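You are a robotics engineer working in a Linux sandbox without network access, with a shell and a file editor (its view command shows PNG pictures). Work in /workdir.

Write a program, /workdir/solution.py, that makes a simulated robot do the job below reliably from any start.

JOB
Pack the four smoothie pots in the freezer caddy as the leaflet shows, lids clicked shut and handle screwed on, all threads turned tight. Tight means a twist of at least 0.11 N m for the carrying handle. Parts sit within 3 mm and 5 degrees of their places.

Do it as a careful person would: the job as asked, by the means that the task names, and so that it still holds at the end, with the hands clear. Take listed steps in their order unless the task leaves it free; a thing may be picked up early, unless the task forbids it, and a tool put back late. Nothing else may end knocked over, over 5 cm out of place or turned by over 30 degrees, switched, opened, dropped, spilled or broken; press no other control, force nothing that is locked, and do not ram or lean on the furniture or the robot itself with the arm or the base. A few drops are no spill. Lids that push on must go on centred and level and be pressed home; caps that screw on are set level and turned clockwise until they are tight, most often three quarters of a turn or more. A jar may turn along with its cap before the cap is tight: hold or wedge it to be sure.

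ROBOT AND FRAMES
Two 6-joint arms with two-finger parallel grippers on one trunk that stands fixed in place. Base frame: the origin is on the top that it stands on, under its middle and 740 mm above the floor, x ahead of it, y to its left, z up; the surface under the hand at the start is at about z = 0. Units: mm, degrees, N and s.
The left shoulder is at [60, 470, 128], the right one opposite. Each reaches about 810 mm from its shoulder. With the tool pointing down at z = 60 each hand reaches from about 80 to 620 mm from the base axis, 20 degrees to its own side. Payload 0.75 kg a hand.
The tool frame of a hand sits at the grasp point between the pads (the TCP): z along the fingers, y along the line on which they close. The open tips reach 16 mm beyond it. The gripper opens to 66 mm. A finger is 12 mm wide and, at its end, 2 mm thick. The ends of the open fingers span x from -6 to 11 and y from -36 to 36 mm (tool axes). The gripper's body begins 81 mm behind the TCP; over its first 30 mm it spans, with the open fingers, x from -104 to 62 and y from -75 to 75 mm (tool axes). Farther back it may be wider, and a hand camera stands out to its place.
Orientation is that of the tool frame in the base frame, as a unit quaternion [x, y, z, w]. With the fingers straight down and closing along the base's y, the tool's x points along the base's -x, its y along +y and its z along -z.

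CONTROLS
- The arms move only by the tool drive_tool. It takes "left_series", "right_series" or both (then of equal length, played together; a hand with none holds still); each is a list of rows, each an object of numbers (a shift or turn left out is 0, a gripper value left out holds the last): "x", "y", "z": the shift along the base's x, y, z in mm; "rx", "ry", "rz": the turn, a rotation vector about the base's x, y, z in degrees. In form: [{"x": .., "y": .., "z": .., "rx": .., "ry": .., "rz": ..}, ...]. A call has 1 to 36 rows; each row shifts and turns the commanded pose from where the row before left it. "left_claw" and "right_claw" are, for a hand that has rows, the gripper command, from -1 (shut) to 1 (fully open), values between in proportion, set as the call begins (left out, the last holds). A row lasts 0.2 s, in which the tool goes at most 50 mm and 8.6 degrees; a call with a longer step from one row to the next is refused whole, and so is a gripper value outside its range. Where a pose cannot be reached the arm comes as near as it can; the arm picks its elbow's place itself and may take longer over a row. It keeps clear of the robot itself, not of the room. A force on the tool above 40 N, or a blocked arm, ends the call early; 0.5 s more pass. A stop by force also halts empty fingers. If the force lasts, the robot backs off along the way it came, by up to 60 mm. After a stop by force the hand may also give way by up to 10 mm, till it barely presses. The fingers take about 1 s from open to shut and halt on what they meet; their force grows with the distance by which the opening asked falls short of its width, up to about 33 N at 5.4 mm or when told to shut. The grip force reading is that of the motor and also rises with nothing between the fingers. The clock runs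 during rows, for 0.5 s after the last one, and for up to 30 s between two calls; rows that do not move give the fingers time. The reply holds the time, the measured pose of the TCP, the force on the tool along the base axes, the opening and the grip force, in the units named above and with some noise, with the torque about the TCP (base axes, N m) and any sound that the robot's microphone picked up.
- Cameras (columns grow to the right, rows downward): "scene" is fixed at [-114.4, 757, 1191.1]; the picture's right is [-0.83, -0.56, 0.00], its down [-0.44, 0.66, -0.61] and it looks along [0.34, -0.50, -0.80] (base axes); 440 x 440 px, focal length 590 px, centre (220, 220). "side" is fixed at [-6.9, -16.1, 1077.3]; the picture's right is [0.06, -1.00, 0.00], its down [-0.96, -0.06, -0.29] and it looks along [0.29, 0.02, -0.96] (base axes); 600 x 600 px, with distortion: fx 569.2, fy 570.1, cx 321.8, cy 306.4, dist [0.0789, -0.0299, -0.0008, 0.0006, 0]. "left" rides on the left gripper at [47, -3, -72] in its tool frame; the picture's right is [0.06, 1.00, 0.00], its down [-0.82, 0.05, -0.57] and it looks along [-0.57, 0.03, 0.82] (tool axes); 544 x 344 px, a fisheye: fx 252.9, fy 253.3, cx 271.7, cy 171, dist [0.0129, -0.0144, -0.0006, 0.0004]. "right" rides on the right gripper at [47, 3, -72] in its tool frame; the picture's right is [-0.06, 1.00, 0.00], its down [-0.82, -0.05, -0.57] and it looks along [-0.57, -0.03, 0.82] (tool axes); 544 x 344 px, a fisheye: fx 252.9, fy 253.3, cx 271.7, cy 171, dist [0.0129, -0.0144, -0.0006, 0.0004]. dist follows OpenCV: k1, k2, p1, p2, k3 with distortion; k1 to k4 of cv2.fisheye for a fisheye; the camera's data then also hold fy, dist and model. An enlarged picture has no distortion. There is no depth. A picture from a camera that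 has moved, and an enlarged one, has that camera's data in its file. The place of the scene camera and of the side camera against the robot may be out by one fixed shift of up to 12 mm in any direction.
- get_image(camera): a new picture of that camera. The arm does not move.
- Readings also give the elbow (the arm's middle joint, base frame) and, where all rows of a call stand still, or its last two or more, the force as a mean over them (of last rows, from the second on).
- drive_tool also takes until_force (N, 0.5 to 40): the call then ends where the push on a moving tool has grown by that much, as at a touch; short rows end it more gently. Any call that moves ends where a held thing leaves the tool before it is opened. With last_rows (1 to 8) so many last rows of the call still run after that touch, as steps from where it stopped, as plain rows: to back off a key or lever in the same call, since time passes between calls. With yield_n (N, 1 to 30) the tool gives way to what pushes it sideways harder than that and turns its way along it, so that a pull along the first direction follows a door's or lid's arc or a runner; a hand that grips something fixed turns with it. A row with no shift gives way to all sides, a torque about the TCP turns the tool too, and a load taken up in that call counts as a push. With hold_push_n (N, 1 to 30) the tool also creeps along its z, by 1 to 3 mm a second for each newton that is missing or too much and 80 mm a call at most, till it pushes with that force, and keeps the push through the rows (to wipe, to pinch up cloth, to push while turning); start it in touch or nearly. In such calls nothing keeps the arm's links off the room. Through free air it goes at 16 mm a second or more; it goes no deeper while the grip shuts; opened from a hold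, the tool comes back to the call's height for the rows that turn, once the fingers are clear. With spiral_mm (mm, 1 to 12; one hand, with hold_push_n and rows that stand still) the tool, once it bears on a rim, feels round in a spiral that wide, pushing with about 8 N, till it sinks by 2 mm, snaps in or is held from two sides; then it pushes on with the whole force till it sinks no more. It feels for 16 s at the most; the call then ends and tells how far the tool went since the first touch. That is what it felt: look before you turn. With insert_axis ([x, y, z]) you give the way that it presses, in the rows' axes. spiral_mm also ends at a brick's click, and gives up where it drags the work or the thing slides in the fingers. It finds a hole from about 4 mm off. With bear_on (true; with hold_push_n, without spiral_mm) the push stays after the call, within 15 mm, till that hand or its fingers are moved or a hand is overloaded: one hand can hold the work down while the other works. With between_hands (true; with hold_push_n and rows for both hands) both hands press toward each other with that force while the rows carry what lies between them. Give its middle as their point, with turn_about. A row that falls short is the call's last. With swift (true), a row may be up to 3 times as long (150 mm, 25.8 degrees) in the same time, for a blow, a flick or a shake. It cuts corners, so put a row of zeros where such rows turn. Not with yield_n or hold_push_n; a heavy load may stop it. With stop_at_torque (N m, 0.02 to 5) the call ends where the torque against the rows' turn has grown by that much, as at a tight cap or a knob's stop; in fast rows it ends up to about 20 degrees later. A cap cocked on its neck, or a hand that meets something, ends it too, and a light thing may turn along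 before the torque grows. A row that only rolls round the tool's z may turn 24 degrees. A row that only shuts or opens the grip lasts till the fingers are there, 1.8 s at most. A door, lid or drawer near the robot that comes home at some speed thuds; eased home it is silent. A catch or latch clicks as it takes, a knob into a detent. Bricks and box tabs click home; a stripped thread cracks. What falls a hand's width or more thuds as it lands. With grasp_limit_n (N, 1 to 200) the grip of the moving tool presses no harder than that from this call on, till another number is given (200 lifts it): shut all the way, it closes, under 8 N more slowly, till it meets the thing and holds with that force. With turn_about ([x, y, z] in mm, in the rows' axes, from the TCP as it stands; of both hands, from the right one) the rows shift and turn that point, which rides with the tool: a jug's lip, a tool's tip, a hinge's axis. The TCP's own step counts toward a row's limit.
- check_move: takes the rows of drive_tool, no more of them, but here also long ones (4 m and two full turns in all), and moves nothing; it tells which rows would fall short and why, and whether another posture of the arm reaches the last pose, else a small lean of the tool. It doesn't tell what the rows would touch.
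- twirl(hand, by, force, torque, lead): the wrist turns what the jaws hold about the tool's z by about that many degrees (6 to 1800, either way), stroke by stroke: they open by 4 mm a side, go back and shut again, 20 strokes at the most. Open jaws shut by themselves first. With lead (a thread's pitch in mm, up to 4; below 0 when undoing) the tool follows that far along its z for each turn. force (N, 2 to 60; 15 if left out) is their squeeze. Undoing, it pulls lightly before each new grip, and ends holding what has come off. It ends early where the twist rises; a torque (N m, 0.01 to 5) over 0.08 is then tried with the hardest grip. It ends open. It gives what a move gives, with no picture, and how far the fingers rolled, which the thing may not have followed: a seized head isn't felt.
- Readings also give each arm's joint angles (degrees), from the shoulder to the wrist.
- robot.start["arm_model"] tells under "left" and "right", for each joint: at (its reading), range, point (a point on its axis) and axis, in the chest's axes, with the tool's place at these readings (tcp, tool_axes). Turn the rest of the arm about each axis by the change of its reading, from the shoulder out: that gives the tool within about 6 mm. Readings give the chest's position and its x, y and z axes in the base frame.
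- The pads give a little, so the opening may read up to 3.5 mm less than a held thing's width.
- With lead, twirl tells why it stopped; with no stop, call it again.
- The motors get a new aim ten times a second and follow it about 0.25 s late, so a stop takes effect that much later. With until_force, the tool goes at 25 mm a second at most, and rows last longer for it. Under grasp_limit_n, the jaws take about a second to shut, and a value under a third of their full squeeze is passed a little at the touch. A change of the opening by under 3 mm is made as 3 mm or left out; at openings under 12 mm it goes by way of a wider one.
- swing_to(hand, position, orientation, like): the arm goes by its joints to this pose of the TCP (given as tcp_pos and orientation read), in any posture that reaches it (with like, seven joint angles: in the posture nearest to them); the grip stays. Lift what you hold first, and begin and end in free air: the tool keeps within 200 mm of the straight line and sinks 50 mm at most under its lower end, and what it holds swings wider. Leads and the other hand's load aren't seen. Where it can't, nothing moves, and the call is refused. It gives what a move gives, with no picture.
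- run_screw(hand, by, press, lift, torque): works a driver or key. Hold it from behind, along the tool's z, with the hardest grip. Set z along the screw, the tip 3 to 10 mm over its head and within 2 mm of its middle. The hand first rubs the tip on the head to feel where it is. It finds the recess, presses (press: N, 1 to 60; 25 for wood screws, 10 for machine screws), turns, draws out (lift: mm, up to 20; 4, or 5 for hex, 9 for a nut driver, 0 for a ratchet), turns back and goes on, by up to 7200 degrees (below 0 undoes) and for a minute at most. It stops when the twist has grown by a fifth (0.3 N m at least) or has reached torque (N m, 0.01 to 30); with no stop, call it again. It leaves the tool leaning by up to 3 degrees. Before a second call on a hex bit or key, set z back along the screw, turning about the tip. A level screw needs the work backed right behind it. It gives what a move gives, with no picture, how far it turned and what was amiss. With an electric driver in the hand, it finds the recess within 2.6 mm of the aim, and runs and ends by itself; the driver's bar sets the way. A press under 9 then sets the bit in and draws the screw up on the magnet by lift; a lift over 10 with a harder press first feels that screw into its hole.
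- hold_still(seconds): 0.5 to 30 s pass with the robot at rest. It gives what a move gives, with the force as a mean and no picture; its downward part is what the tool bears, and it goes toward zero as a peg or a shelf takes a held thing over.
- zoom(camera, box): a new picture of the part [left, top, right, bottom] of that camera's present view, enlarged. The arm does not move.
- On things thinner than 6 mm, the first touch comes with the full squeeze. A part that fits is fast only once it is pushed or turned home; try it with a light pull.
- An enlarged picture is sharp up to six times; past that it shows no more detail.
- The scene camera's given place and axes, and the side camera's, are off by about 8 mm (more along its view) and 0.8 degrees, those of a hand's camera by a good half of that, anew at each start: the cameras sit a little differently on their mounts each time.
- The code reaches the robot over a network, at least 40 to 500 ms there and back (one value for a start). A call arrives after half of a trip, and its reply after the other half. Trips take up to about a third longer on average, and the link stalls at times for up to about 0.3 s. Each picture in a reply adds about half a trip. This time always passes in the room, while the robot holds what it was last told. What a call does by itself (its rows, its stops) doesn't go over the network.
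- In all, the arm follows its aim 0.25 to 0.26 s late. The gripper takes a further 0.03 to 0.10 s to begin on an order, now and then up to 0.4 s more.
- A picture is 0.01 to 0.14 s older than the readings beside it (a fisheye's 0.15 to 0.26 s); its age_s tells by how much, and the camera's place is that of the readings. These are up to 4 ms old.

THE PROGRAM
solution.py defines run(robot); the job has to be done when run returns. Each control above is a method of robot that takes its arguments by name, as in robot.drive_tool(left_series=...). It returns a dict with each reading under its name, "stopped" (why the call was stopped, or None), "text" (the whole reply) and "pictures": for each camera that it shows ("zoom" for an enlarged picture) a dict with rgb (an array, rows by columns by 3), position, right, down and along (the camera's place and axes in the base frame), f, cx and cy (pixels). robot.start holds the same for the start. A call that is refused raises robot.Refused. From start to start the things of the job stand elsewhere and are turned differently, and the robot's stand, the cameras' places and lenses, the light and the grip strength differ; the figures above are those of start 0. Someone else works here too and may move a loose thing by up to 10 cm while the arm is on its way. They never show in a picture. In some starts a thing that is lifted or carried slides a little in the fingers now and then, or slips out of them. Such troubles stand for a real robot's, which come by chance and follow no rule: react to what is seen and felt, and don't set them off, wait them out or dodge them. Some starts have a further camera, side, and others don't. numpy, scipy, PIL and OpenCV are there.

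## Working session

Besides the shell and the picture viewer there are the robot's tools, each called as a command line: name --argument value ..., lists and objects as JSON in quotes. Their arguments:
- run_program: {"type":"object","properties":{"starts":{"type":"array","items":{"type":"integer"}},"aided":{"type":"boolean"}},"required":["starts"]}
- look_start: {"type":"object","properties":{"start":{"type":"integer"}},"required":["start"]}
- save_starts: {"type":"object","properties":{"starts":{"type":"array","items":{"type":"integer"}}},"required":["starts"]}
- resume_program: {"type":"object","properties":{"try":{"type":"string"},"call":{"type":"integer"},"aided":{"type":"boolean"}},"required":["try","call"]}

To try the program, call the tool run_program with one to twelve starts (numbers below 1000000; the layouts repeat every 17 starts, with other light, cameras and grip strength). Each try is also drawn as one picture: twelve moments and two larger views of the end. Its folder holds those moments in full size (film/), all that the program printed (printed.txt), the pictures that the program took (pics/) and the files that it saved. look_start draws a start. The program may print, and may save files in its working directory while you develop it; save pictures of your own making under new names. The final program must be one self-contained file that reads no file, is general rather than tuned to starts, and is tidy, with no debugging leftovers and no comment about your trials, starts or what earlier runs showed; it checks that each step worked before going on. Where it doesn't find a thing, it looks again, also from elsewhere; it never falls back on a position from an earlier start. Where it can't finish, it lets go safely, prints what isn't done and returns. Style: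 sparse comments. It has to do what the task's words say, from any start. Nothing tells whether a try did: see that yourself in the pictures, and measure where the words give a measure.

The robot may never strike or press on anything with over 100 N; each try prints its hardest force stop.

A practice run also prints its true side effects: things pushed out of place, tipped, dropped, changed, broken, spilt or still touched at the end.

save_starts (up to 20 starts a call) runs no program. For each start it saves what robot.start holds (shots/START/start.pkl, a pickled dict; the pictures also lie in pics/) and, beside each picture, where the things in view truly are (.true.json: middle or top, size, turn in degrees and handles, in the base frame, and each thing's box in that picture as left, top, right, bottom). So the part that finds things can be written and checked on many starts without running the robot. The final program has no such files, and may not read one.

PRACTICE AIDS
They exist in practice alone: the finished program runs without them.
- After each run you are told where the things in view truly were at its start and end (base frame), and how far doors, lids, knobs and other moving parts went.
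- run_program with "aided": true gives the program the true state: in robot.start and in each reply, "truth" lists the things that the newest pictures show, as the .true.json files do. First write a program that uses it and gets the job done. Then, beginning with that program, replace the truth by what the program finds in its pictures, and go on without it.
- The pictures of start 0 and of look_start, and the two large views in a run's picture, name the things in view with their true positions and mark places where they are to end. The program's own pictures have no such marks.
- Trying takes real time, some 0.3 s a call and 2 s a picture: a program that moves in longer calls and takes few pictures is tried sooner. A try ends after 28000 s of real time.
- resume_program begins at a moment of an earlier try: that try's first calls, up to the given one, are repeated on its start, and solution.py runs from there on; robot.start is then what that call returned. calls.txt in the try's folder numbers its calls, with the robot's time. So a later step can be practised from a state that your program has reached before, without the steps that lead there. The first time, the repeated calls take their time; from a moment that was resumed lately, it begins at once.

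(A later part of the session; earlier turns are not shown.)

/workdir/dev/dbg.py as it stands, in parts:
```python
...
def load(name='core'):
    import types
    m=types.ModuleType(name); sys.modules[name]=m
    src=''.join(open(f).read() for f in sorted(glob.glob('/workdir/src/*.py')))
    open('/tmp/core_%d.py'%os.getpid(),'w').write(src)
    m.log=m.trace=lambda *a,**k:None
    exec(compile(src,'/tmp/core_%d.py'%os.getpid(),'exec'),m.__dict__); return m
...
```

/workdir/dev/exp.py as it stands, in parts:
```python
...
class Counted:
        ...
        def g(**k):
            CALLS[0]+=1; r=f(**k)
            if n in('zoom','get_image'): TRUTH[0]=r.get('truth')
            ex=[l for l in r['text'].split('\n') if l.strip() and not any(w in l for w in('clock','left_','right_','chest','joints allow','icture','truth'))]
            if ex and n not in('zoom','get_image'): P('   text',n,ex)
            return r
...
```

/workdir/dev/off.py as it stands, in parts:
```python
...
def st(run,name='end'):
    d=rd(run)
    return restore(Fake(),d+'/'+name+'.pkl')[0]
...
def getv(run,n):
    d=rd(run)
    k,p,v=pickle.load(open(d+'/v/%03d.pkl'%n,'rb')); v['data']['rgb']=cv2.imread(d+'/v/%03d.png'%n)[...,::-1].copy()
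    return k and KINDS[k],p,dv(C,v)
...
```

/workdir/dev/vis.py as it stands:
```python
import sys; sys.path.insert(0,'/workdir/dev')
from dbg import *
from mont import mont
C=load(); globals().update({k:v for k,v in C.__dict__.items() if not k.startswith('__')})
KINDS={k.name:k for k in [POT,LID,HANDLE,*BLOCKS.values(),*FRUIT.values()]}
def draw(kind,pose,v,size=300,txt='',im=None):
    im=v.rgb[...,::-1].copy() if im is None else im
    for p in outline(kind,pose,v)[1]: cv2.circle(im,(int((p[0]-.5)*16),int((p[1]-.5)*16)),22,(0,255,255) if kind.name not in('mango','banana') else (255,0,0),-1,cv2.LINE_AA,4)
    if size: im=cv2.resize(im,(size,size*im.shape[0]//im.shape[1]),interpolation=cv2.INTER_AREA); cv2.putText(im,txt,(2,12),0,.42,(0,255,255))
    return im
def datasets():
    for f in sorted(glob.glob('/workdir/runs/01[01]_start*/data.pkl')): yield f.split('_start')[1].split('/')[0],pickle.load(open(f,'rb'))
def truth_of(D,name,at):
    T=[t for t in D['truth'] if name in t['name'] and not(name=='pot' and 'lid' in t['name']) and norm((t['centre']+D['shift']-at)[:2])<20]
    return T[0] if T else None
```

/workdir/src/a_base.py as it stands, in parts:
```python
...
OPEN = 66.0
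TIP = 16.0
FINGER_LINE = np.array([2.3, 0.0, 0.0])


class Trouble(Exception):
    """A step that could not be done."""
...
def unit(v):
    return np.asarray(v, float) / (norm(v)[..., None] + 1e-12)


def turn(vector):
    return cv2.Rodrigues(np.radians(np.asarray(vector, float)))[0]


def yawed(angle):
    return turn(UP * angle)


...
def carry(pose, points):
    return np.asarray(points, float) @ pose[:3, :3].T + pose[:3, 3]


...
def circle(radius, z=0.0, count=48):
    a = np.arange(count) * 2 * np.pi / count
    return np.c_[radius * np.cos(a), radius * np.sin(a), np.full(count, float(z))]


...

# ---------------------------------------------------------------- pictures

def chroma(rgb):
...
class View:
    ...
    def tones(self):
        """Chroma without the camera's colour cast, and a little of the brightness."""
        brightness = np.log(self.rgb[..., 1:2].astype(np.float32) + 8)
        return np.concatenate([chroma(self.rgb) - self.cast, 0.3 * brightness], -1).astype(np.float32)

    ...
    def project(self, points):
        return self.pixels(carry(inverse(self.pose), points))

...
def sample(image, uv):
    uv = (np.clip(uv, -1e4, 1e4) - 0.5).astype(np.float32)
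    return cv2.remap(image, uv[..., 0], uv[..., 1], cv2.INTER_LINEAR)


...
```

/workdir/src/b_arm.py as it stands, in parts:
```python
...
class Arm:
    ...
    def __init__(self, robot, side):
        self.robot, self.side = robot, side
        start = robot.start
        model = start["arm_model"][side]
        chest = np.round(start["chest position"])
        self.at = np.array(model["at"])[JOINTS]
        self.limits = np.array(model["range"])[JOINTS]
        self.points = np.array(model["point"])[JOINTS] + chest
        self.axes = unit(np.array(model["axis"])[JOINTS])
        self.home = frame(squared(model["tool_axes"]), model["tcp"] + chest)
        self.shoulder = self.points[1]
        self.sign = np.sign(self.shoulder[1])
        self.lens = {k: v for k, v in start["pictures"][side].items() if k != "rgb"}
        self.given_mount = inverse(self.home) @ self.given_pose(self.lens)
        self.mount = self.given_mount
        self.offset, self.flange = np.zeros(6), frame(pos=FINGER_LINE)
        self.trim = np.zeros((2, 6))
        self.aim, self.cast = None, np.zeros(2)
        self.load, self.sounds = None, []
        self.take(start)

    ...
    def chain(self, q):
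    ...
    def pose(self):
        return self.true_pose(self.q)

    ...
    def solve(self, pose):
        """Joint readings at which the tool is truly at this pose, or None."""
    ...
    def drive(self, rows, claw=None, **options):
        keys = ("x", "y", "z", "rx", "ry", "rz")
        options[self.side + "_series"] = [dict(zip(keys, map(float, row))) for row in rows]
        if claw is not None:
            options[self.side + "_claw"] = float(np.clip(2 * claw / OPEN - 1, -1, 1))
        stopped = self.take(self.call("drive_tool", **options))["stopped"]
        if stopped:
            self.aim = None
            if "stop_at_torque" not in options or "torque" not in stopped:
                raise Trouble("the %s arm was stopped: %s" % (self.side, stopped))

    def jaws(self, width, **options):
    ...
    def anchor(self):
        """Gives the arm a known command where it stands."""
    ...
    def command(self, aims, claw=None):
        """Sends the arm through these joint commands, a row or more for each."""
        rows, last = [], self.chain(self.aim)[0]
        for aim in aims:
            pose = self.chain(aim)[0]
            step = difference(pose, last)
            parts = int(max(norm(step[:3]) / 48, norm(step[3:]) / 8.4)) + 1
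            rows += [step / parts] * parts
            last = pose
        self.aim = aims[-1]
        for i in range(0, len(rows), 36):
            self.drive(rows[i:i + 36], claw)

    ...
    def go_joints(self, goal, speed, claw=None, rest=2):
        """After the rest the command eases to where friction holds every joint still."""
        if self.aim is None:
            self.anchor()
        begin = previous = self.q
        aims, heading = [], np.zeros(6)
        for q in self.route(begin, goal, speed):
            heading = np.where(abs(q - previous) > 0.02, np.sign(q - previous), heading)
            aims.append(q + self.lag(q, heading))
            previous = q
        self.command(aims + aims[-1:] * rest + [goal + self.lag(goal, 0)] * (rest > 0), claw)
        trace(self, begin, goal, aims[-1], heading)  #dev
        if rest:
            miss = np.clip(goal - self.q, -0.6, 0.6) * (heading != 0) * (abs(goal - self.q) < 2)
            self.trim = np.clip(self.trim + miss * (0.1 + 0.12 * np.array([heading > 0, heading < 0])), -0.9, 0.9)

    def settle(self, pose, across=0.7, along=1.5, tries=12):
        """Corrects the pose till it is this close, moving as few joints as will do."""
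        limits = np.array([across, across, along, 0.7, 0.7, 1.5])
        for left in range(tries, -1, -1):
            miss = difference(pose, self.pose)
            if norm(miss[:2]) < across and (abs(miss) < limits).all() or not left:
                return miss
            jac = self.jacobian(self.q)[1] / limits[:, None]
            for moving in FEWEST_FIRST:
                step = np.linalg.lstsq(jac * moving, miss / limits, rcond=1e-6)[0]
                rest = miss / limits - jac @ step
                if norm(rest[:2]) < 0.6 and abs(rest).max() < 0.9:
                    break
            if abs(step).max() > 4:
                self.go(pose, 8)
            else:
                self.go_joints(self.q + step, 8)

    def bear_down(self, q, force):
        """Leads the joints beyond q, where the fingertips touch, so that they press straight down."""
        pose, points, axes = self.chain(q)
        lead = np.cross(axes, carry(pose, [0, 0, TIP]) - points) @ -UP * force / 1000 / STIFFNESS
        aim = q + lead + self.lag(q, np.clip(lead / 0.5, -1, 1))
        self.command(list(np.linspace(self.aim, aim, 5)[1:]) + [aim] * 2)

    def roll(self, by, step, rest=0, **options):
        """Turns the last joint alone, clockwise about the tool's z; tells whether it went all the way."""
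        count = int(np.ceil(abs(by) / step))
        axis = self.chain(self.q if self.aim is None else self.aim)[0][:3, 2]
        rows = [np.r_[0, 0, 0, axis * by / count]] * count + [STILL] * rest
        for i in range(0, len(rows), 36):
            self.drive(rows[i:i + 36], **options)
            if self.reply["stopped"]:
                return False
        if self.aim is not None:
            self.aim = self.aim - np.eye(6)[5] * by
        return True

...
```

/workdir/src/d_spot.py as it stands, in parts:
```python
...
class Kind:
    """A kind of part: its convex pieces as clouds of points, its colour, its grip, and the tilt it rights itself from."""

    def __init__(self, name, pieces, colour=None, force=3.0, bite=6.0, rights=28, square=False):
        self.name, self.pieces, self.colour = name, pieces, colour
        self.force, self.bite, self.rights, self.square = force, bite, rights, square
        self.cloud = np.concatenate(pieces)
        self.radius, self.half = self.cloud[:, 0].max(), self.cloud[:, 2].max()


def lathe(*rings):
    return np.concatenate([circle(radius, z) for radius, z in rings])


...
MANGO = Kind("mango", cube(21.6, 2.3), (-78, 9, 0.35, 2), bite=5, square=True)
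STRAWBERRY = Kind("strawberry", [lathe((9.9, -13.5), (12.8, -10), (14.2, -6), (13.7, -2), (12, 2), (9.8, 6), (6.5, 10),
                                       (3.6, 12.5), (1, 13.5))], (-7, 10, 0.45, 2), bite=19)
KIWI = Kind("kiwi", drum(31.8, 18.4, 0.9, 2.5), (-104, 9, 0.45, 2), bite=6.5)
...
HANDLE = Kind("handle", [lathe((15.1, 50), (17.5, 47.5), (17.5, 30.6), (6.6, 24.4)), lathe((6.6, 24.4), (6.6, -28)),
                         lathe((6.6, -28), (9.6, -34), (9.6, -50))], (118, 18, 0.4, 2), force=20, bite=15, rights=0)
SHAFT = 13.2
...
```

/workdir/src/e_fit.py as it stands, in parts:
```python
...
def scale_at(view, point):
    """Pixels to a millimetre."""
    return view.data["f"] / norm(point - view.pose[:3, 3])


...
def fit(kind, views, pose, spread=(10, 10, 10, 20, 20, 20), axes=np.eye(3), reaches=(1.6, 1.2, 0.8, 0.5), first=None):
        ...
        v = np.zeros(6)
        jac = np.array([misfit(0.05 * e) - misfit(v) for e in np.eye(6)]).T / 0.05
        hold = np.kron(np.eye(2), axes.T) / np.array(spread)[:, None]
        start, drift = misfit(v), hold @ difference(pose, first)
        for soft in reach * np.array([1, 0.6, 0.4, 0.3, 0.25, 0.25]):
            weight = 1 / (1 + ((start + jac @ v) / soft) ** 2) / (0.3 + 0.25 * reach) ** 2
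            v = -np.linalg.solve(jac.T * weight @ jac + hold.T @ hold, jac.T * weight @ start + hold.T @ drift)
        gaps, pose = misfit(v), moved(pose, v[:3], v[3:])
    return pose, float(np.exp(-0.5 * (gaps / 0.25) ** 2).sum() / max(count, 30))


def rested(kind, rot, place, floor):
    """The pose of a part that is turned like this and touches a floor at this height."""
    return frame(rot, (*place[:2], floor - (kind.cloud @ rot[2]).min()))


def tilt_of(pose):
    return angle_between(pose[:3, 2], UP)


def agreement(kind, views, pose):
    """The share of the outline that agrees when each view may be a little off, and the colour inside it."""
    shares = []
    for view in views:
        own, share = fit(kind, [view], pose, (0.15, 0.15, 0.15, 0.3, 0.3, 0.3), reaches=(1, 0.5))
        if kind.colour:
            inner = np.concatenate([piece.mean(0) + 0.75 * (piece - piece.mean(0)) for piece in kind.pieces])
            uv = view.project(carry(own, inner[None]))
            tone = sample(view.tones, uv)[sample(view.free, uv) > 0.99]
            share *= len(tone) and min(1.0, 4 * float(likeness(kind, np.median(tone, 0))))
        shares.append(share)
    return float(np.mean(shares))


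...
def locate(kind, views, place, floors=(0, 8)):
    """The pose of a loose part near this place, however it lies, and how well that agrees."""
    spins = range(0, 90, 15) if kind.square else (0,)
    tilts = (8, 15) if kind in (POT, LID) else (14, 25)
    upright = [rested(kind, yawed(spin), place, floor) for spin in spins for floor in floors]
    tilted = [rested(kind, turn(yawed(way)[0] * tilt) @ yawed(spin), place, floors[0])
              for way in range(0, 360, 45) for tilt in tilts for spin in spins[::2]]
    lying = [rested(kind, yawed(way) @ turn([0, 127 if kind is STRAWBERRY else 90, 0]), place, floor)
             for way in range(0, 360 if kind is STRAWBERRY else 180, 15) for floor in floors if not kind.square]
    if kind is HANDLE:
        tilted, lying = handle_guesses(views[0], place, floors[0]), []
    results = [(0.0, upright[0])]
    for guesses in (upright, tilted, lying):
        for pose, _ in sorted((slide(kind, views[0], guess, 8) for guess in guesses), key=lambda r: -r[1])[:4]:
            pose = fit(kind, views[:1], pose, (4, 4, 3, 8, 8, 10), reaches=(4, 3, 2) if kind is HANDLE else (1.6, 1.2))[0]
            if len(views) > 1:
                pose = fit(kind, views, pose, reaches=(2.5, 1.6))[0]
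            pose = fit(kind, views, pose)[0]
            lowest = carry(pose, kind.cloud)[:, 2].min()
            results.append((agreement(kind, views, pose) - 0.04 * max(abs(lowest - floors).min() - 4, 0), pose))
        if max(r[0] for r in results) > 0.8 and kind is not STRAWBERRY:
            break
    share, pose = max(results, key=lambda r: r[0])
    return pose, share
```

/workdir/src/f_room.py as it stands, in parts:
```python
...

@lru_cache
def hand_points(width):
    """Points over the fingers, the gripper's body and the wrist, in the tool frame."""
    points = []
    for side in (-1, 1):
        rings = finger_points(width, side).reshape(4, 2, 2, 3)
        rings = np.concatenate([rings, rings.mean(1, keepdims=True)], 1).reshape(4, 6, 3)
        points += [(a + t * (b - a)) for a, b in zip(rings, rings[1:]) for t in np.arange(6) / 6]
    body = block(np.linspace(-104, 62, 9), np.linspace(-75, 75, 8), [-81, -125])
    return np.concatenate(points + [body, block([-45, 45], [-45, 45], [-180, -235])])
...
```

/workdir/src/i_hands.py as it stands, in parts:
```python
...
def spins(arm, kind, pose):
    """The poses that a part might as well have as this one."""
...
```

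View /tmp/m.png

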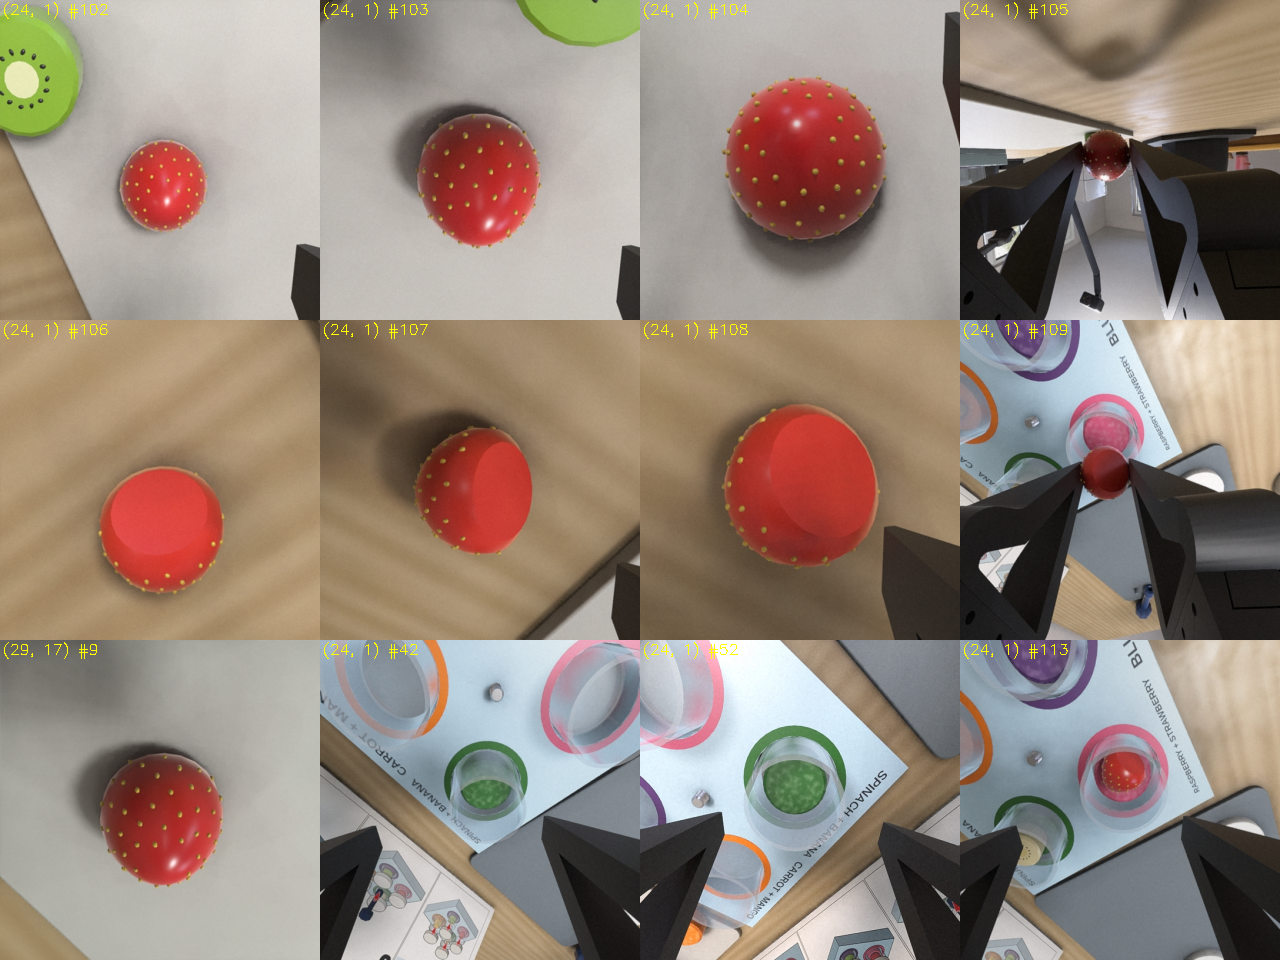

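```bash
cd /workdir && python3 - <<'E'
import re
def sub(fn,a,b,n=1):
    s=open(fn).read(); assert s.count(a)>=1,(fn,a); assert n==0 or s.count(a)==n,(fn,a,s.count(a)); open(fn,'w').write(s.replace(a,b))
# ---- kinds
sub('src/d_spot.py','''    def __init__(self, name, pieces, colour=None, force=3.0, bite=6.0, rights=28, square=False):
        self.name, self.pieces, self.colour = name, pieces, colour
''','''    def __init__(self, name, pieces, colour=None, force=3.0, bite=6.0, rights=28, square=False, rough=0.25):
        self.name, self.pieces, self.colour, self.rough = name, pieces, colour, rough
''')
sub('src/d_spot.py','''STRAWBERRY = Kind("strawberry", [lathe((9.9, -13.5), (12.8, -10), (14.2, -6), (13.7, -2), (12, 2), (9.8, 6), (6.5, 10),
                                       (3.6, 12.5), (1, 13.5))], (-7, 10, 0.45, 2), bite=19)''',
'''STRAWBERRY = Kind("strawberry", [lathe((10.3, -13.5), (13, -9), (14.1, -6), (13.75, -3), (12.9, 0), (11.4, 3), (9.9, 6),
                                       (7.6, 9), (5.85, 11), (3.8, 12.6), (1.3, 13.5))], (-7, 10, 0.45, 2), bite=19, rough=0.4)''')
sub('src/d_spot.py','''                         lathe((6.6, -28), (9.6, -34), (9.6, -50))], (118, 18, 0.4, 2), force=20, bite=15, rights=0)''',
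'''                         lathe((6.6, -28), (9.6, -34), (9.6, -50))], (118, 18, 0.4, 2), force=20, bite=15, rights=0, rough=0.4)''')
sub('src/e_fit.py','(gaps / 0.25)','(gaps / kind.rough)')
sub('src/e_fit.py','''def agreement(kind, views, pose):''','''def seed_misfit(view, pose):
    """The share of a strawberry's near side that is bare on the flank, or seeded on the cut end."""
    flank = np.concatenate([circle(radius, z, 24) for radius, z in ((13.4, -2), (12.4, 1), (10.9, 4), (9.1, 7))])
    cut = np.concatenate([circle(radius, -13.5, 24) for radius in (4, 8)])
    points = carry(pose, np.r_[flank, cut])
    normals = np.r_[unit(flank + 6 * UP), np.tile(-UP, (len(cut), 1))] @ pose[:3, :3].T
    facing = (normals * unit(view.pose[:3, 3] - points)).sum(1)
    scale, uv = scale_at(view, pose[:3, 3]), view.project(points[None])
    yellowness = cv2.GaussianBlur(-view.tones[..., 0] - view.tones[..., 1], (0, 0), 0.15 * scale)
    seeds = cv2.morphologyEx(yellowness, cv2.MORPH_TOPHAT, np.ones((int(2.2 * scale),) * 2, np.uint8)) > 0.45
    apart = sample(cv2.distanceTransform((~seeds).astype(np.uint8), cv2.DIST_L2, 3), uv)[0] / scale
    wrong = np.r_[apart[:len(flank)] > 3.8, apart[len(flank):] < 2.8]
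    weight = np.maximum(facing - 0.15, 0) * sample(view.free, uv)[0]
    return wrong @ weight / (weight.sum() + 1)


def agreement(kind, views, pose):''')
sub('src/e_fit.py','''        shares.append(share)
''','''        shares.append(share * max(1 - 2 * seed_misfit(view, own), 0) if kind is STRAWBERRY else share)
''')
E
cat > /tmp/a.py <<'E'
import sys; sys.path.insert(0,'/workdir/dev')
from off import *
ims=[]
for run,ns in [((24,1),(102,103)),((24,1),(106,107)),((29,17),(8,9)),((24,1),(104,)),((24,1),(108,))]:
    got=[getv(run,n) for n in ns]; views=[g[2] for g in got]; p=got[0][1]
    if got[0][0] is not STRAWBERRY: print('skip',run,ns); continue
    for i in range(len(views)):
        t=time.time(); pose,share=locate(STRAWBERRY,views[:i+1],p[:3,3])
        print(run,ns[:i+1],pose[:3,3],'tilt %.1f'%tilt_of(pose),'share %.2f'%share,'misfit',[round(seed_misfit(v,pose),2) for v in views[:i+1]],'old',round(seed_misfit(views[i],got[i][1]),2),'%.1fs'%(time.time()-t))
        v=views[i]; scale=scale_at(v,pose[:3,3]); y=cv2.GaussianBlur(-v.tones[...,0]-v.tones[...,1],(0,0),.15*scale); s=cv2.morphologyEx(y,cv2.MORPH_TOPHAT,np.ones((int(2.2*scale),)*2,np.uint8))>.45
        im=v.rgb[...,::-1].copy(); im[s]=(255,0,0); ims.append(cv2.resize(draw(STRAWBERRY,pose,v,None,im=im),(320,320)))
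for name,D in datasets():
    print(name,D.keys())
    break
ims+=[ims[0]*0]*(-len(ims)%4)
cv2.imwrite('/tmp/m.png',np.vstack([np.hstack(ims[i:i+4]) for i in range(0,len(ims),4)]))
E
python3 /tmp/a.py; cat dev/tfit.py dev/shape4.py
```

```text
(24, 1) (102,) [ 344.12 -362.47   20.69] tilt 6.9 share 0.91 misfit [np.float64(0.0)] old 0.0 0.3s
(24, 1) (102, 103) [ 344.67 -362.14   20.77] tilt 1.8 share 0.85 misfit [np.float64(0.0), np.float64(0.01)] old 0.77 0.5s
(24, 1) (106,) [ 393.8  -459.36   13.73] tilt 127.0 share 0.89 misfit [np.float64(0.0)] old 0.67 0.4s
(24, 1) (106, 107) [ 395.03 -460.81   11.36] tilt 117.3 share 0.84 misfit [np.float64(0.0), np.float64(0.0)] old 0.54 0.6s
(29, 17) (8,) [ 424.06 -292.73   20.36] tilt 4.5 share 0.90 misfit [np.float64(0.0)] old 0.0 0.4s
(29, 17) (8, 9) [ 424.85 -292.48   20.33] tilt 3.6 share 0.82 misfit [np.float64(0.0), np.float64(0.0)] old 0.74 0.5s
(24, 1) (104,) [ 345.53 -362.75   24.45] tilt 4.3 share 0.92 misfit [np.float64(0.0)] old 0.67 0.5s
(24, 1) (108,) [ 393.73 -460.89   13.42] tilt 124.5 share 0.89 misfit [np.float64(0.0)] old 0.61 0.5s
13 dict_keys(['caddy', 'truth', 'shift', 'survey', 'close', 'leaflet'])
from vis import *
ims=[]
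for n,D in datasets():
    s=''
    for name,at,vs in D['close']:
        if not vs: continue
        k=KINDS[name]; vs=[dv(C,d) for d in vs]; t=truth_of(D,name,at); t0=time.time()
        at=at+np.random.RandomState(1).normal(0,2,3)
        p1,s1=locate(k,vs[:1],at); t1=time.time()-t0; p2,s2=locate(k,vs,at)
        tl=tilt_of
        bad=t is not None and abs(tl(p2)-t['tilt'])>2.5 or s2<.6 or norm(p1[:3,3]-p2[:3,3])>2 or abs(tl(p1)-tl(p2))>4
        if bad:
            print(n,'%-9s'%name[:9],'score %.2f %.2f'%(s1,s2),'tilt %.1f %.1f'%(tl(p1),tl(p2)),t and t['tilt'],'d1',p1[:3,3]-p2[:3,3],'z',t and round(p2[2,3]-t['centre'][2],1),'%.1fs'%t1)
            ims+=[draw(k,p2,v,230,n+name) for v in vs]
        s+=' %s %.2f/%.2f'%(name[:3],s1,s2)
    print(n,s)
cv2.imwrite('/workdir/dev/m1.png',mont(ims[:48],8))
import sys; sys.path.insert(0,'/workdir/dev')
from off import *
from shape import hulld
import re
k=STRAWBERRY; Z=[-13.5,-11.5,-9,-6,-3,0,3,6,9,11,12.6,13.5]; x0=np.interp(Z,*k.cloud[::48][:,[2,0]].T)
build=lambda x:lathe(*zip(x,Z))
I=[]
for run in [19,(24,1),(24,2),28,(29,17),14,15]:
    n=0
    for l in lines(run):
        m=re.search(r'#(\d+)',l)
        if not m or not any(w in l for w in('inspect strawberry','above','in hand','seated straw')): continue
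        if run==(24,1) and int(m.group(1))>103: continue
        if run==28 and int(m.group(1))>160: continue
        try: kk,p,v=getv(run,int(m.group(1)))
        except Exception: continue
        if kk is not k or int(m.group(1))==145: continue
        if 'inspect' in l: p=frame(pos=(*p[:2,3],21.5))
        if 'in hand' in l: p=frame(pos=p[:3,3])
        I.append([run,l.split()[1],v,p])
x=x0.copy()
for it in range(3):
    k.pieces=[build(x)]; k.cloud=k.pieces[0]; E=[]
    for i in I:
        v=i[2]; i[3]=fit(k,[v],slide(k,v,i[3],3)[0],(3,3,.3,.01,.01,.01),first=i[3])[0]
        _,uv,nm=outline(k,i[3],v); sc=scale_at(v,i[3][:3,3]); ed,g=find_edges(edge_image(k,v),v.free,uv,nm,1.0*sc,.008); E.append((ed[g],sc))
    def f(w):
        pc=build(w[:12]); r=[(w[:12]-x0)*.3,np.diff(w[:12]-x0,2)*1.5]
        for i,(ed,sc),u in zip(I,E,w[12:].reshape(-1,3)):
            r.append(u[2:]*1.0); r.append(hulld(i[2].project(carry(moved(i[3],u),pc)),ed)/sc)
        return np.concatenate(r)
    R=least_squares(f,np.r_[x,np.zeros(3*len(I))],loss='soft_l1',f_scale=.2,max_nfev=4); x=R.x[:12]
    for i,u in zip(I,R.x[12:].reshape(-1,3)): i[3]=moved(i[3],u)
    print(x,np.median(abs(R.fun)),flush=True)
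k.pieces=[build(x)]
print(x0); print([(i[1],round(fit(k,[i[2]],i[3],(1,1,.3,.01,.01,.01))[1],2)) for i in I])
```

```bash
cd /workdir/dev && python3 tfit.py 2>&1 | tail -40
```

```text
13 raspberry score 0.96 0.79 tilt 0.2 2.6 0 d1 [-0.44 -0.06  0.43] z 0.5 0.0s
13 strawberr score 0.90 0.87 tilt 17.4 1.5 0 d1 [ 1.   -0.42 -2.1 ] z -0.7 0.4s
13  lid 0.99/0.95 lid 0.98/0.94 lid 0.99/0.93 lid 0.99/0.93 han 0.89/0.81 pot 0.90/0.83 pot 0.91/0.84 pot 0.90/0.83 pot 0.86/0.83 spi 0.93/0.89 car 0.95/0.91 ras 0.96/0.79 blu 0.96/0.93 ban 0.99/0.86 man 0.94/0.72 str 0.90/0.87 kiw 0.93/0.90
9 handle    score 0.72 0.45 tilt 90.1 91.0 None d1 [ 0.05 -0.33 -0.5 ] z None 0.2s
9 strawberr score 0.87 0.83 tilt 137.7 125.7 130 d1 [0.19 0.92 1.45] z 0.2 0.4s
9  lid 0.99/0.96 lid 0.99/0.89 lid 0.96/0.78 lid 0.99/0.95 han 0.72/0.45 pot 0.86/0.81 pot 0.86/0.80 pot 0.88/0.84 pot 0.87/0.82 spi 0.96/0.91 car 0.95/0.85 ras 0.95/0.90 blu 0.94/0.85 ban 0.97/0.94 man 0.92/0.83 str 0.87/0.83 kiw 0.93/0.91
15 raspberry score 0.86 0.79 tilt 12.3 18.3 20 d1 [-0.06  1.29 -1.72] z -0.1 0.0s
15 mango     score 0.94 0.77 tilt 16.2 23.6 26 d1 [ 0.69 -0.31 -3.  ] z -1.1 0.1s
15 strawberr score 0.94 0.88 tilt 29.8 4.2 0 d1 [-2.78 -0.62  1.32] z -1.1 0.4s
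15  lid 0.96/0.93 lid 0.92/0.88 lid 0.99/0.96 lid 0.98/0.92 han 0.90/0.81 pot 0.83/0.64 pot 0.87/0.75 pot 0.86/0.73 pot 0.87/0.79 spi 0.94/0.92 car 0.95/0.93 ras 0.86/0.79 blu 0.91/0.88 ban 0.96/0.91 man 0.94/0.77 str 0.94/0.88 kiw 0.93/0.87
16 mango     score 0.82 0.69 tilt 3.7 3.3 0 d1 [ 0.71  0.33 -1.63] z -1.3 0.1s
16 strawberr score 0.93 0.91 tilt 22.3 2.1 0 d1 [-1.54 -1.03 -0.29] z -1.1 0.4s
16  lid 0.99/0.87 lid 0.99/0.79 lid 0.99/0.84 lid 0.99/0.83 han 0.81/0.78 pot 0.82/0.81 pot 0.90/0.85 pot 0.92/0.84 pot 0.90/0.87 spi 0.93/0.78 car 0.95/0.81 ras 0.94/0.79 blu 0.90/0.79 ban 0.96/0.92 man 0.82/0.69 str 0.93/0.91 kiw 0.94/0.83
19 mango     score 0.81 0.72 tilt 5.6 6.2 0 d1 [ 0.44  0.2  -1.51] z -1.1 0.1s
19  lid 0.99/0.98 lid 0.98/0.97 lid 0.97/0.87 lid 0.96/0.95 han 0.85/0.83 pot 0.88/0.83 pot 0.89/0.84 pot 0.88/0.84 pot 0.88/0.86 spi 0.94/0.90 car 0.84/0.84 ras 0.95/0.94 blu 0.95/0.93 ban 0.98/0.96 man 0.81/0.72 str 0.91/0.88 kiw 0.94/0.90
6 spinach b score 0.98 0.93 tilt 14.5 22.8 23 d1 [-1.17 -0.45  0.32] z 0.8 0.0s
6 mango     score 0.86 0.81 tilt 3.4 0.6 0 d1 [ 0.99 -0.09 -1.91] z 0.2 0.1s
6 strawberr score 0.89 0.91 tilt 14.7 1.1 0 d1 [-1.05  0.11 -0.24] z -1.3 0.4s
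6  lid 0.99/0.63 lid 0.98/0.90 lid 0.92/0.67 lid 0.99/0.92 han 0.88/0.65 pot 0.84/0.78 pot 0.86/0.78 pot 0.90/0.81 pot 0.89/0.83 spi 0.98/0.93 car 0.94/0.92 ras 0.97/0.94 blu 0.93/0.91 ban 0.98/0.93 man 0.86/0.81 str 0.89/0.91 kiw 0.93/0.88
```

```bash
cd /workdir && sed -n 1,140p runs/024_start3/out.txt | cut -c1-190
```

```text
   0 === STEP 0 calibrating the arms t=0 real 0
   6 caddy spotted 0.81 [353.77  29.9    8.04]
  31 calibrated [0.54 0.49 0.36 0.37 0.49 0.9  0.32 1.5  1.39 0.17 1.04 1.28] [343.65  46.85   0.  ]
  31 === STEP 1 finding the parts t=66 real 57
  78 stock [('handle', array([403., 411.])), ('lid', array([202., 237.])), ('lid', array([232., 441.])), ('lid', array([343., 411.])), ('lid', array([253., 321.])), ('spinach block', array([
  80   inspect handle 0.61 [411.6  445.67  19.83] tilt 77.7 #1
  82   inspect pot 0.82 [343.72 321.21  37.77] tilt 0.4 #2
  84   inspect pot 0.83 [434.28 231.71  38.09] tilt 0.3 #3
  86   inspect pot 0.83 [474.6  328.08  37.87] tilt 0.2 #4
  88   inspect pot 0.81 [344.47 231.07  38.2 ] tilt 0.5 #5
  88 === STEP 2 pot in the green well t=184 real 178
  90   inspect pot 0.83 [344.39 231.14  38.34] tilt 0.4 #6
  92   inspect pot 0.8 [344.5  231.03  38.33] tilt 0.5 #7
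  92 plan pot direct 0.01731386550171014 ('left', 0) relay inf False
  94   above 0.87 [-0.11  0.34  0.12 -0.04 -0.07  0.23] #8
  99   gripped [-0.75  0.04  0.07  0.11 -0.08  0.01] w 51.3 [ 40.32  10.62 109.12  -0.19  58.11  -1.3 ]
 102   in hand 0.59 [ 0.02 -0.01 -0.06  0.33 -0.01  0.08] #9
 102   caddy 299 310 [-0.08  0.13 -0.11  0.08  0.06 -0.05]
 102   load at [-0.45 -0.05 83.29] TRUE [-1.  0. 83.]
 105   in hand 0.65 [-0.15  0.16  0.08 -0.21 -0.08 -0.01] #10
 105   caddy 197 201 [-0.3  -0.3   0.03  0.01  0.11 -0.03]
 105   load at [-0.26 -0.24 24.98] TRUE [-1. -1. 25.]
 105   lined up [ 0.39  0.02  0.52 -0.66  0.46  0.07] [49.84 32.09 68.61 -0.83 77.61 -1.14]
 110   in hand 0.62 [ 0.1   0.18 -0.13 -0.22  0.21  0.02] #11
 110   caddy 193 194 [-0.22  0.29  0.06  0.05  0.09  0.01]
 110   load at [ 0.37 -0.16 16.46] TRUE [ 0. -1. 17.]
 117   caddy 235 237 [ 0.17 -0.01 -0.29  0.01  0.09 -0.02]
 117   seated pot 0.58 [-0.03 -0.65 -0.17] tilt 0.3 arm frame [-0.44 -0.48] left 0 TRUE [ 0. -1.  0.] #12
 117 === STEP 3 pot in the orange well t=233 real 234
 119   inspect pot 0.83 [434.51 231.66  38.1 ] tilt 0.4 #13
 121   inspect pot 0.82 [434.49 231.61  37.98] tilt 0.2 #14
 121 plan pot direct 0.9124999861763226 ('left', 8) relay inf False
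 123   above 0.81 [-0.23  0.09  0.33 -0.02 -0.17  0.09] #15
 127   gripped [-0.08  0.09 -0.6  -0.18 -0.16  0.26] w 51.8 [32.96 17.79 98.59 -0.62 53.6  -0.9 ]
 131   in hand 0.56 [ 0.    0.18 -0.32  0.11 -0.1   0.03] #16
 131   caddy 214 221 [ 0.32 -0.1   0.39  0.08  0.11  0.12]
 131   load at [-0.31 -1.99 82.97] TRUE [ 0. -2. 83.]
 134   in hand 0.59 [-0.05  0.08 -0.32  0.23 -0.17 -0.08] #17
 134   caddy 161 179 [ 0.02  0.13  0.3   0.16  0.15 -0.03]
 134   load at [-0.3  -0.4  24.84] TRUE [-1.  0. 25.]
 134   lined up [ 0.23 -0.33  0.66  0.24 -0.25 -0.1 ] [55.23 42.07 51.16 -0.21 77.06 -1.27]
 139   in hand 0.54 [-0.22  0.14 -0.3   0.21 -0.64 -0.04] #18
 139   caddy 141 170 [-0.35 -0.32  0.21 -0.05  0.13 -0.06]
 139   load at [ 0.58  0.44 17.1 ] TRUE [ 0.  1. 17.]
 146   caddy 187 192 [0.34 0.16 0.16 0.13 0.08 0.06]
 146   seated pot 0.45 [ 0.32 -0.27  0.15] tilt 0.3 arm frame [ 0.11 -0.41] left 8 TRUE [1. 0. 0.] #19
 146 === STEP 4 pot in the pink well t=282 real 283
 148   inspect pot 0.84 [343.76 321.09  38.  ] tilt 0.3 #20
 150   inspect pot 0.81 [343.8  321.11  38.16] tilt 0.3 #21
 150 plan pot direct 0.08495566755303363 ('left', 0) relay inf False
 152   above 0.09 [ 1.4  -3.2   0.74  0.01  0.03  0.04] #22
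 152 TROUBLE the pot is no longer where it was
 158   caddy 410 415 [ 0.29  0.15 -0.01  0.09 -0.03  0.01]
 160   inspect pot 0.1 [345.35 312.43  33.23] tilt 9.4 #23
 166 search pot False [(array([352., 265.]), 1.31), (array([394., 179.]), 0.41), (array([412., 405.]), 0.4), (array([348., 165.]), 0.36)]
 168   inspect pot 0.82 [351.88 265.44  38.22] tilt 0.4 #24
 170   inspect pot 0.8 [352.   265.35  38.25] tilt 0.5 #25
 170 plan pot direct 0.08497356266078832 ('left', 0) relay inf False
 172   above 0.84 [-0.39  0.2   0.02 -0.04 -0.11  0.  ] #26
 177   gripped [ 0.64  0.07  0.87 -0.28 -0.23  0.15] w 51.6 [ 35.56   8.3  112.58  -0.32  57.19  -1.5 ]
 180   in hand 0.58 [-0.47  0.08 -0.56  0.22 -0.26  0.06] #27
 180   caddy 316 339 [-0.39 -0.47  0.21 -0.04  0.11 -0.02]
 180   load at [ 0.65  2.76 83.33] TRUE [ 1.  3. 84.]
 183   in hand 0.64 [-0.36  0.14 -0.57  0.06 -0.03  0.03] #28
 183   caddy 264 277 [-0.16  0.3   0.23 -0.01  0.07 -0.03]
 183   load at [ 1.1   0.68 25.51] TRUE [ 2.  0. 26.]
 186   in hand 0.64 [-0.46  0.17 -0.49  0.06 -0.13  0.02] #29
 186   caddy 261 276 [ 0.05 -0.22  0.18 -0.04  0.07  0.  ]
 186   load at [ 0.36  0.16 25.22] TRUE [ 1.  0. 25.]
 186   lined up [-0.3   0.4   0.28 -0.15 -0.24  0.05] [58.04 21.91 85.56 -0.03 70.91 18.36]
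 190   in hand 0.67 [-0.6   0.17 -0.49 -0.09 -0.58  0.07] #30
 190   caddy 253 273 [ 0.11 -0.17  0.1  -0.1   0.09 -0.01]
 190   load at [ 0.72  0.45 17.59] TRUE [ 1.  0. 18.]
 197   caddy 334 349 [ 0.12  0.52  0.23  0.12 -0.    0.02]
 197   seated pot 0.21 [-1.45 -0.69 -0.51] tilt 1.4 arm frame [-1.6   0.17] left 0 TRUE [-2. -3.  8.] #31
 197 TROUBLE the pot is not in its place
 203   caddy 400 415 [0.28 0.29 0.24 0.14 0.   0.06]
 205   caddy 333 351 [-0.36 -0.39  0.04  0.12  0.02 -0.07]
 205   seated pot 0.2 [-1.84 -0.59 -0.51] tilt 0.8 arm frame [-1.88  0.46] left 0 TRUE [-2. -3.  8.] #32
 207   inspect pot 0.38 [292.3   91.11  47.37] tilt 1.3 #33
 213 search pot False [(array([390., -78.]), 0.86), (array([324., -74.]), 0.55), (array([270., 162.]), 0.5), (array([316., 164.]), 0.46)]
 216   inspect pot 0.33 [392.48 -83.96  28.64] tilt 90.1 #34
 218   inspect pot 0.29 [324.12 -81.26  27.13] tilt 90.1 #35
 221   inspect pot 0.31 [272.75 165.    33.24] tilt 87.3 #36
 267 search pot True [(array([ 302., -154.]), 0.63), (array([-26., 352.]), 0.48), (array([406., -76.]), 0.47), (array([452., 390.]), 0.44)]
 270   inspect pot 0.17 [ 303.66 -153.82   33.81] tilt 96.4 #37
 273   inspect pot 0.22 [-19.33 355.14  35.69] tilt 91.3 #38
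 276   inspect pot 0.32 [409.91 -77.87  37.65] tilt 8.7 #39
 276 TROUBLE the pot was not found
 282   caddy 400 404 [ 0.6  -0.26  0.45  0.01  0.07  0.02]
 284   caddy 225 232 [ 0.06  0.77  1.16 -0.03 -0.01  0.  ]
 284   seated pot 0.22 [-1.14  0.01  1.25] tilt 1.8 arm frame [1.04 0.45] right 0 TRUE [-2. -3.  8.] #40
 287   inspect pot 0.37 [291.71  90.04  45.85] tilt 1.8 #41
 293 search pot False [(array([390., -78.]), 0.83), (array([326., -76.]), 0.51), (array([270., 162.]), 0.49), (array([316., 162.]), 0.45)]
 296   inspect pot 0.34 [387.29 -86.55  35.98] tilt 89.0 #42
 298   inspect pot 0.28 [322.45 -83.9   38.99] tilt 3.2 #43
 301   inspect pot 0.32 [273.44 164.45  30.44] tilt 87.9 #44
 347 search pot True [(array([ 302., -154.]), 0.62), (array([404., -76.]), 0.53), (array([-26., 352.]), 0.48), (array([452., 390.]), 0.43)]
 350   inspect pot 0.2 [ 296.06 -152.79   26.16] tilt 88.9 #45
 352   inspect pot 0.32 [402.36 -84.6   33.61] tilt 91.2 #46
 355   inspect pot 0.21 [-23.09 356.05  23.33] tilt 90.7 #47
 355 TROUBLE the pot was not found
 361   caddy 399 414 [-0.22 -0.36  0.23  0.13 -0.01  0.04]
 363   caddy 334 349 [-0.36 -0.01  0.15  0.14 -0.01 -0.05]
 363   seated pot 0.21 [-2.39 -1.   -0.11] tilt 1.0 arm frame [-2.55  0.39] left 0 TRUE [-2. -3.  8.] #48
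 365   inspect pot 0.36 [292.52  91.42  48.27] tilt 1.3 #49
 371 search pot False [(array([390., -78.]), 0.83), (array([324., -74.]), 0.52), (array([270., 164.]), 0.47), (array([316., 164.]), 0.44)]
 374   inspect pot 0.31 [387.13 -85.39  29.78] tilt 88.7 #50
 376   inspect pot 0.32 [327.56 -76.32  37.31] tilt 15.2 #51
 379   inspect pot 0.28 [273.75 164.95  31.21] tilt 88.7 #52
 423 search pot True [(array([ 304., -156.]), 0.67), (array([406., -76.]), 0.46), (array([-24., 352.]), 0.45), (array([ 188., -528.]), 0.43)]
 426   inspect pot 0.17 [ 299.72 -152.5    24.79] tilt 87.0 #53
 428   inspect pot 0.32 [405.03 -83.69  25.59] tilt 89.2 #54
 431   inspect pot 0.2 [-22.4  358.28  37.14] tilt 92.0 #55
 431 TROUBLE the pot was not found
 437   caddy 399 412 [ 0.24 -0.08  0.1   0.12 -0.    0.04]
 439   caddy 335 348 [-0.24 -0.11  0.18  0.12 -0.01 -0.04]
 439   seated pot 0.19 [-2.07 -0.93 -0.44] tilt 0.9 arm frame [-2.25  0.28] left 0 TRUE [-2. -3.  8.] #56
 441   inspect pot 0.39 [292.5   91.07  47.26] tilt 0.7 #57
 447 search pot False [(array([390., -78.]), 0.88), (array([324., -74.]), 0.54), (array([316., 164.]), 0.48), (array([270., 164.]), 0.47)]
 450   inspect pot 0.29 [387.52 -86.56  33.74] tilt 89.6 #58
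 452   inspect pot 0.25 [321.1  -75.19  32.33] tilt 88.1 #59
 455   inspect pot 0.27 [316.48 171.29  34.85] tilt 90.3 #60
 501 search pot True [(array([ 304., -156.]), 0.66), (array([406., -76.]), 0.49), (array([-26., 352.]), 0.48), (array([452., 390.]), 0.43)]
 504   inspect pot 0.16 [ 304.69 -153.57   32.63] tilt 91.9 #61
 506   inspect pot 0.33 [404.4  -83.83  26.31] tilt 88.7 #62
 509   inspect pot 0.23 [-23.95 352.15  38.49] tilt 87.2 #63
 509 TROUBLE the pot was not found
 509 FAILED Traceback (most recent call last):
  File "/workdir/dev/exp.py", line 55, in play
    P('=== STEP',i,name,'t=%.0f'%max(a.reply.get('clock',0) for a in J.arms),'real %.0f'%(time.time()-T0)); save(J,'s%02d.pkl'%i,i); J.persist(f)
                                                                                                                                     ~~~~~~~~~^^^
  File "/tmp/core_5108.py", line 1738, in persist
    raise last
  File "/tmp/core_5108.py", line 1734, in persist
    return step()
  File "/tmp/core_5108.py", line 1690, in place
    put(thing, well)
    ~~~^^^^^^^^^^^^^
  File "/tmp/core_5108.py", line 1530, in put_pot
```

```bash
cd /workdir && cat > dev/ed.py <<'E'
def sub(fn,a,b,n=1):
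    fn='/workdir/src/'+fn+'.py'
    s=open(fn).read(); assert s.count(a)>=1,(fn,a); assert n==0 or s.count(a)==n,(fn,a,s.count(a)); open(fn,'w').write(s.replace(a,b))
def between(fn,a,b,new):
    """replace from the start of a up to (not including) b"""
    fn='/workdir/src/'+fn+'.py'
    s=open(fn).read(); assert s.count(a)==1,(fn,a,s.count(a)); i=s.index(a); j=len(s) if b is None else s.index(b,i+1); open(fn,'w').write(s[:i]+new+s[j:])
E
python3 - <<'E'
import sys; sys.path.insert(0,'/workdir/dev')
from ed import *
# ---- base
sub('a_base','''# ---------------------------------------------------------------- pictures
''','''@lru_cache
def finger_end(width, side):
    """Points over the tapered end of one finger, more exactly."""
    return np.array([[x * half, side * (width / 2 + y), TIP - d] for d in range(43)
                     for half, y in ((6 + 0.405 * d, 0), (5, 2 + TAPER * d)) for x in (-1, 0, 1)])


# ---------------------------------------------------------------- pictures
''')
sub('a_base','TIP = 16.0\n','TIP = 16.0\nTAPER = 0.54\n')
# ---- arm
sub('b_arm','''        self.sign = np.sign(self.shoulder[1])
''','''        self.sign = np.sign(self.shoulder[1])
        self.spin = np.sign(self.axes[5] @ self.home[:3, 2])
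''')
sub('b_arm','''        if stopped:
            self.aim = None
            if "stop_at_torque" not in options or "torque" not in stopped:
                raise Trouble("the %s arm was stopped: %s" % (self.side, stopped))
''','''        if stopped or "out of reach" in self.reply["text"]:
            self.aim = None
        if stopped and not ("stop_at_torque" in options and "torque" in stopped):
            raise Trouble("the %s arm was stopped: %s" % (self.side, stopped))
''')
sub('b_arm','''        rows, last = [], self.chain(self.aim)[0]
        for aim in aims:''','''        if self.aim is None:
            self.anchor()
        rows, last = [], self.chain(self.aim)[0]
        for aim in aims:''')
sub('b_arm','''        if self.aim is None:
            self.anchor()
        begin = previous = self.q
''','''        begin = previous = self.q
''')
sub('b_arm','''        if rest:
            miss = np.clip''','''        if rest and abs(goal - self.q).max() > 4:
            self.aim = None
        elif rest:
            miss = np.clip''')
sub('b_arm','def settle(self, pose, across=0.7, along=1.5, tries=12):','def settle(self, pose, across, along, tries, level=0.7):')
sub('b_arm','[across, across, along, 0.7, 0.7, 1.5]','[across, across, along, level, level, 1.5]')
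sub('b_arm','''        self.command(list(np.linspace(self.aim, aim, 5)[1:]) + [aim] * 2)''','''        self.command(list(np.linspace(aim if self.aim is None else self.aim, aim, 5)[1:]) + [aim] * 2)''')
sub('b_arm','self.aim = self.aim - np.eye(6)[5] * by','self.aim = self.aim + np.eye(6)[5] * by * self.spin')
sub('b_arm','''    def bear_down(self, q, force):''','''    def unstick(self):
        """Brings joints that are near their ends back to where poses can be solved."""
        low, high = np.maximum(self.limits[:, 0] + 10, -105 * np.array([9, 9, 9, 1, -0.15, 9])), self.limits[:, 1] - 10
        high[3] = min(high[3], 105)
        if self.solve(self.pose) is None:
            self.go_joints(np.clip(self.q, low, high), 10)

    def bear_down(self, q, force):''')
# ---- fit
sub('e_fit','''    tilted = [rested(kind, turn(yawed(way)[0] * tilt) @ yawed(spin), place, floors[0])
              for way in range(0, 360, 45) for tilt in tilts for spin in spins[::2]]''','''    tilted = [rested(kind, turn(yawed(way)[0] * tilt) @ yawed(spin), place, floor)
              for way in range(0, 360, 45) for tilt in tilts for spin in spins[::2] for floor in floors[:-1]]''')
E
cat > /tmp/a.py <<'E'
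import sys; sys.path.insert(0,'/workdir/dev')
from off import *
J=st((24,3)); print(J.arms[0].limits, [a.spin if hasattr(a,'spin') else None for a in J.arms])
ims=[]
for ns in [(33,),(41,),(33,49),(31,),(40,)]:
    got=[getv((24,3),n) for n in ns]; views=[g[2] for g in got]; p=got[0][1]
    pose,share=locate(POT,views,p[:3,3],(DECK,WELL_FLOOR+5,WELL_FLOOR,RIM-6))
    print(ns,pose[:3,3],tilt_of(pose),share); ims.append(cv2.resize(draw(POT,pose,views[0],None),(400,400)))
ims+=[ims[0]*0]*(-len(ims)%3)
cv2.imwrite('/tmp/m.png',np.vstack([np.hstack(ims[i:i+3]) for i in range(0,len(ims),3)]))
E
python3 /tmp/a.py
```

```text
[[-175.  175.]
 [-104.   70.]
 [   2.  178.]
 [-175.  175.]
 [-105.  126.]
 [-175.  175.]] [None, None]
(33,) [295.94  92.27  52.74] 11.487796410254708 0.7162194786676797
(41,) [295.85  92.37  52.4 ] 11.619749065266914 0.6775381513599075
(33, 49) [295.92  92.28  52.77] 11.496799507863608 0.7254485136093052
(31,) [296.64  90.25  52.72] 15.825117429312572 0.6102299016278911
(40,) [296.29  92.24  54.8 ] 13.323570237828124 0.4107934593691377
```

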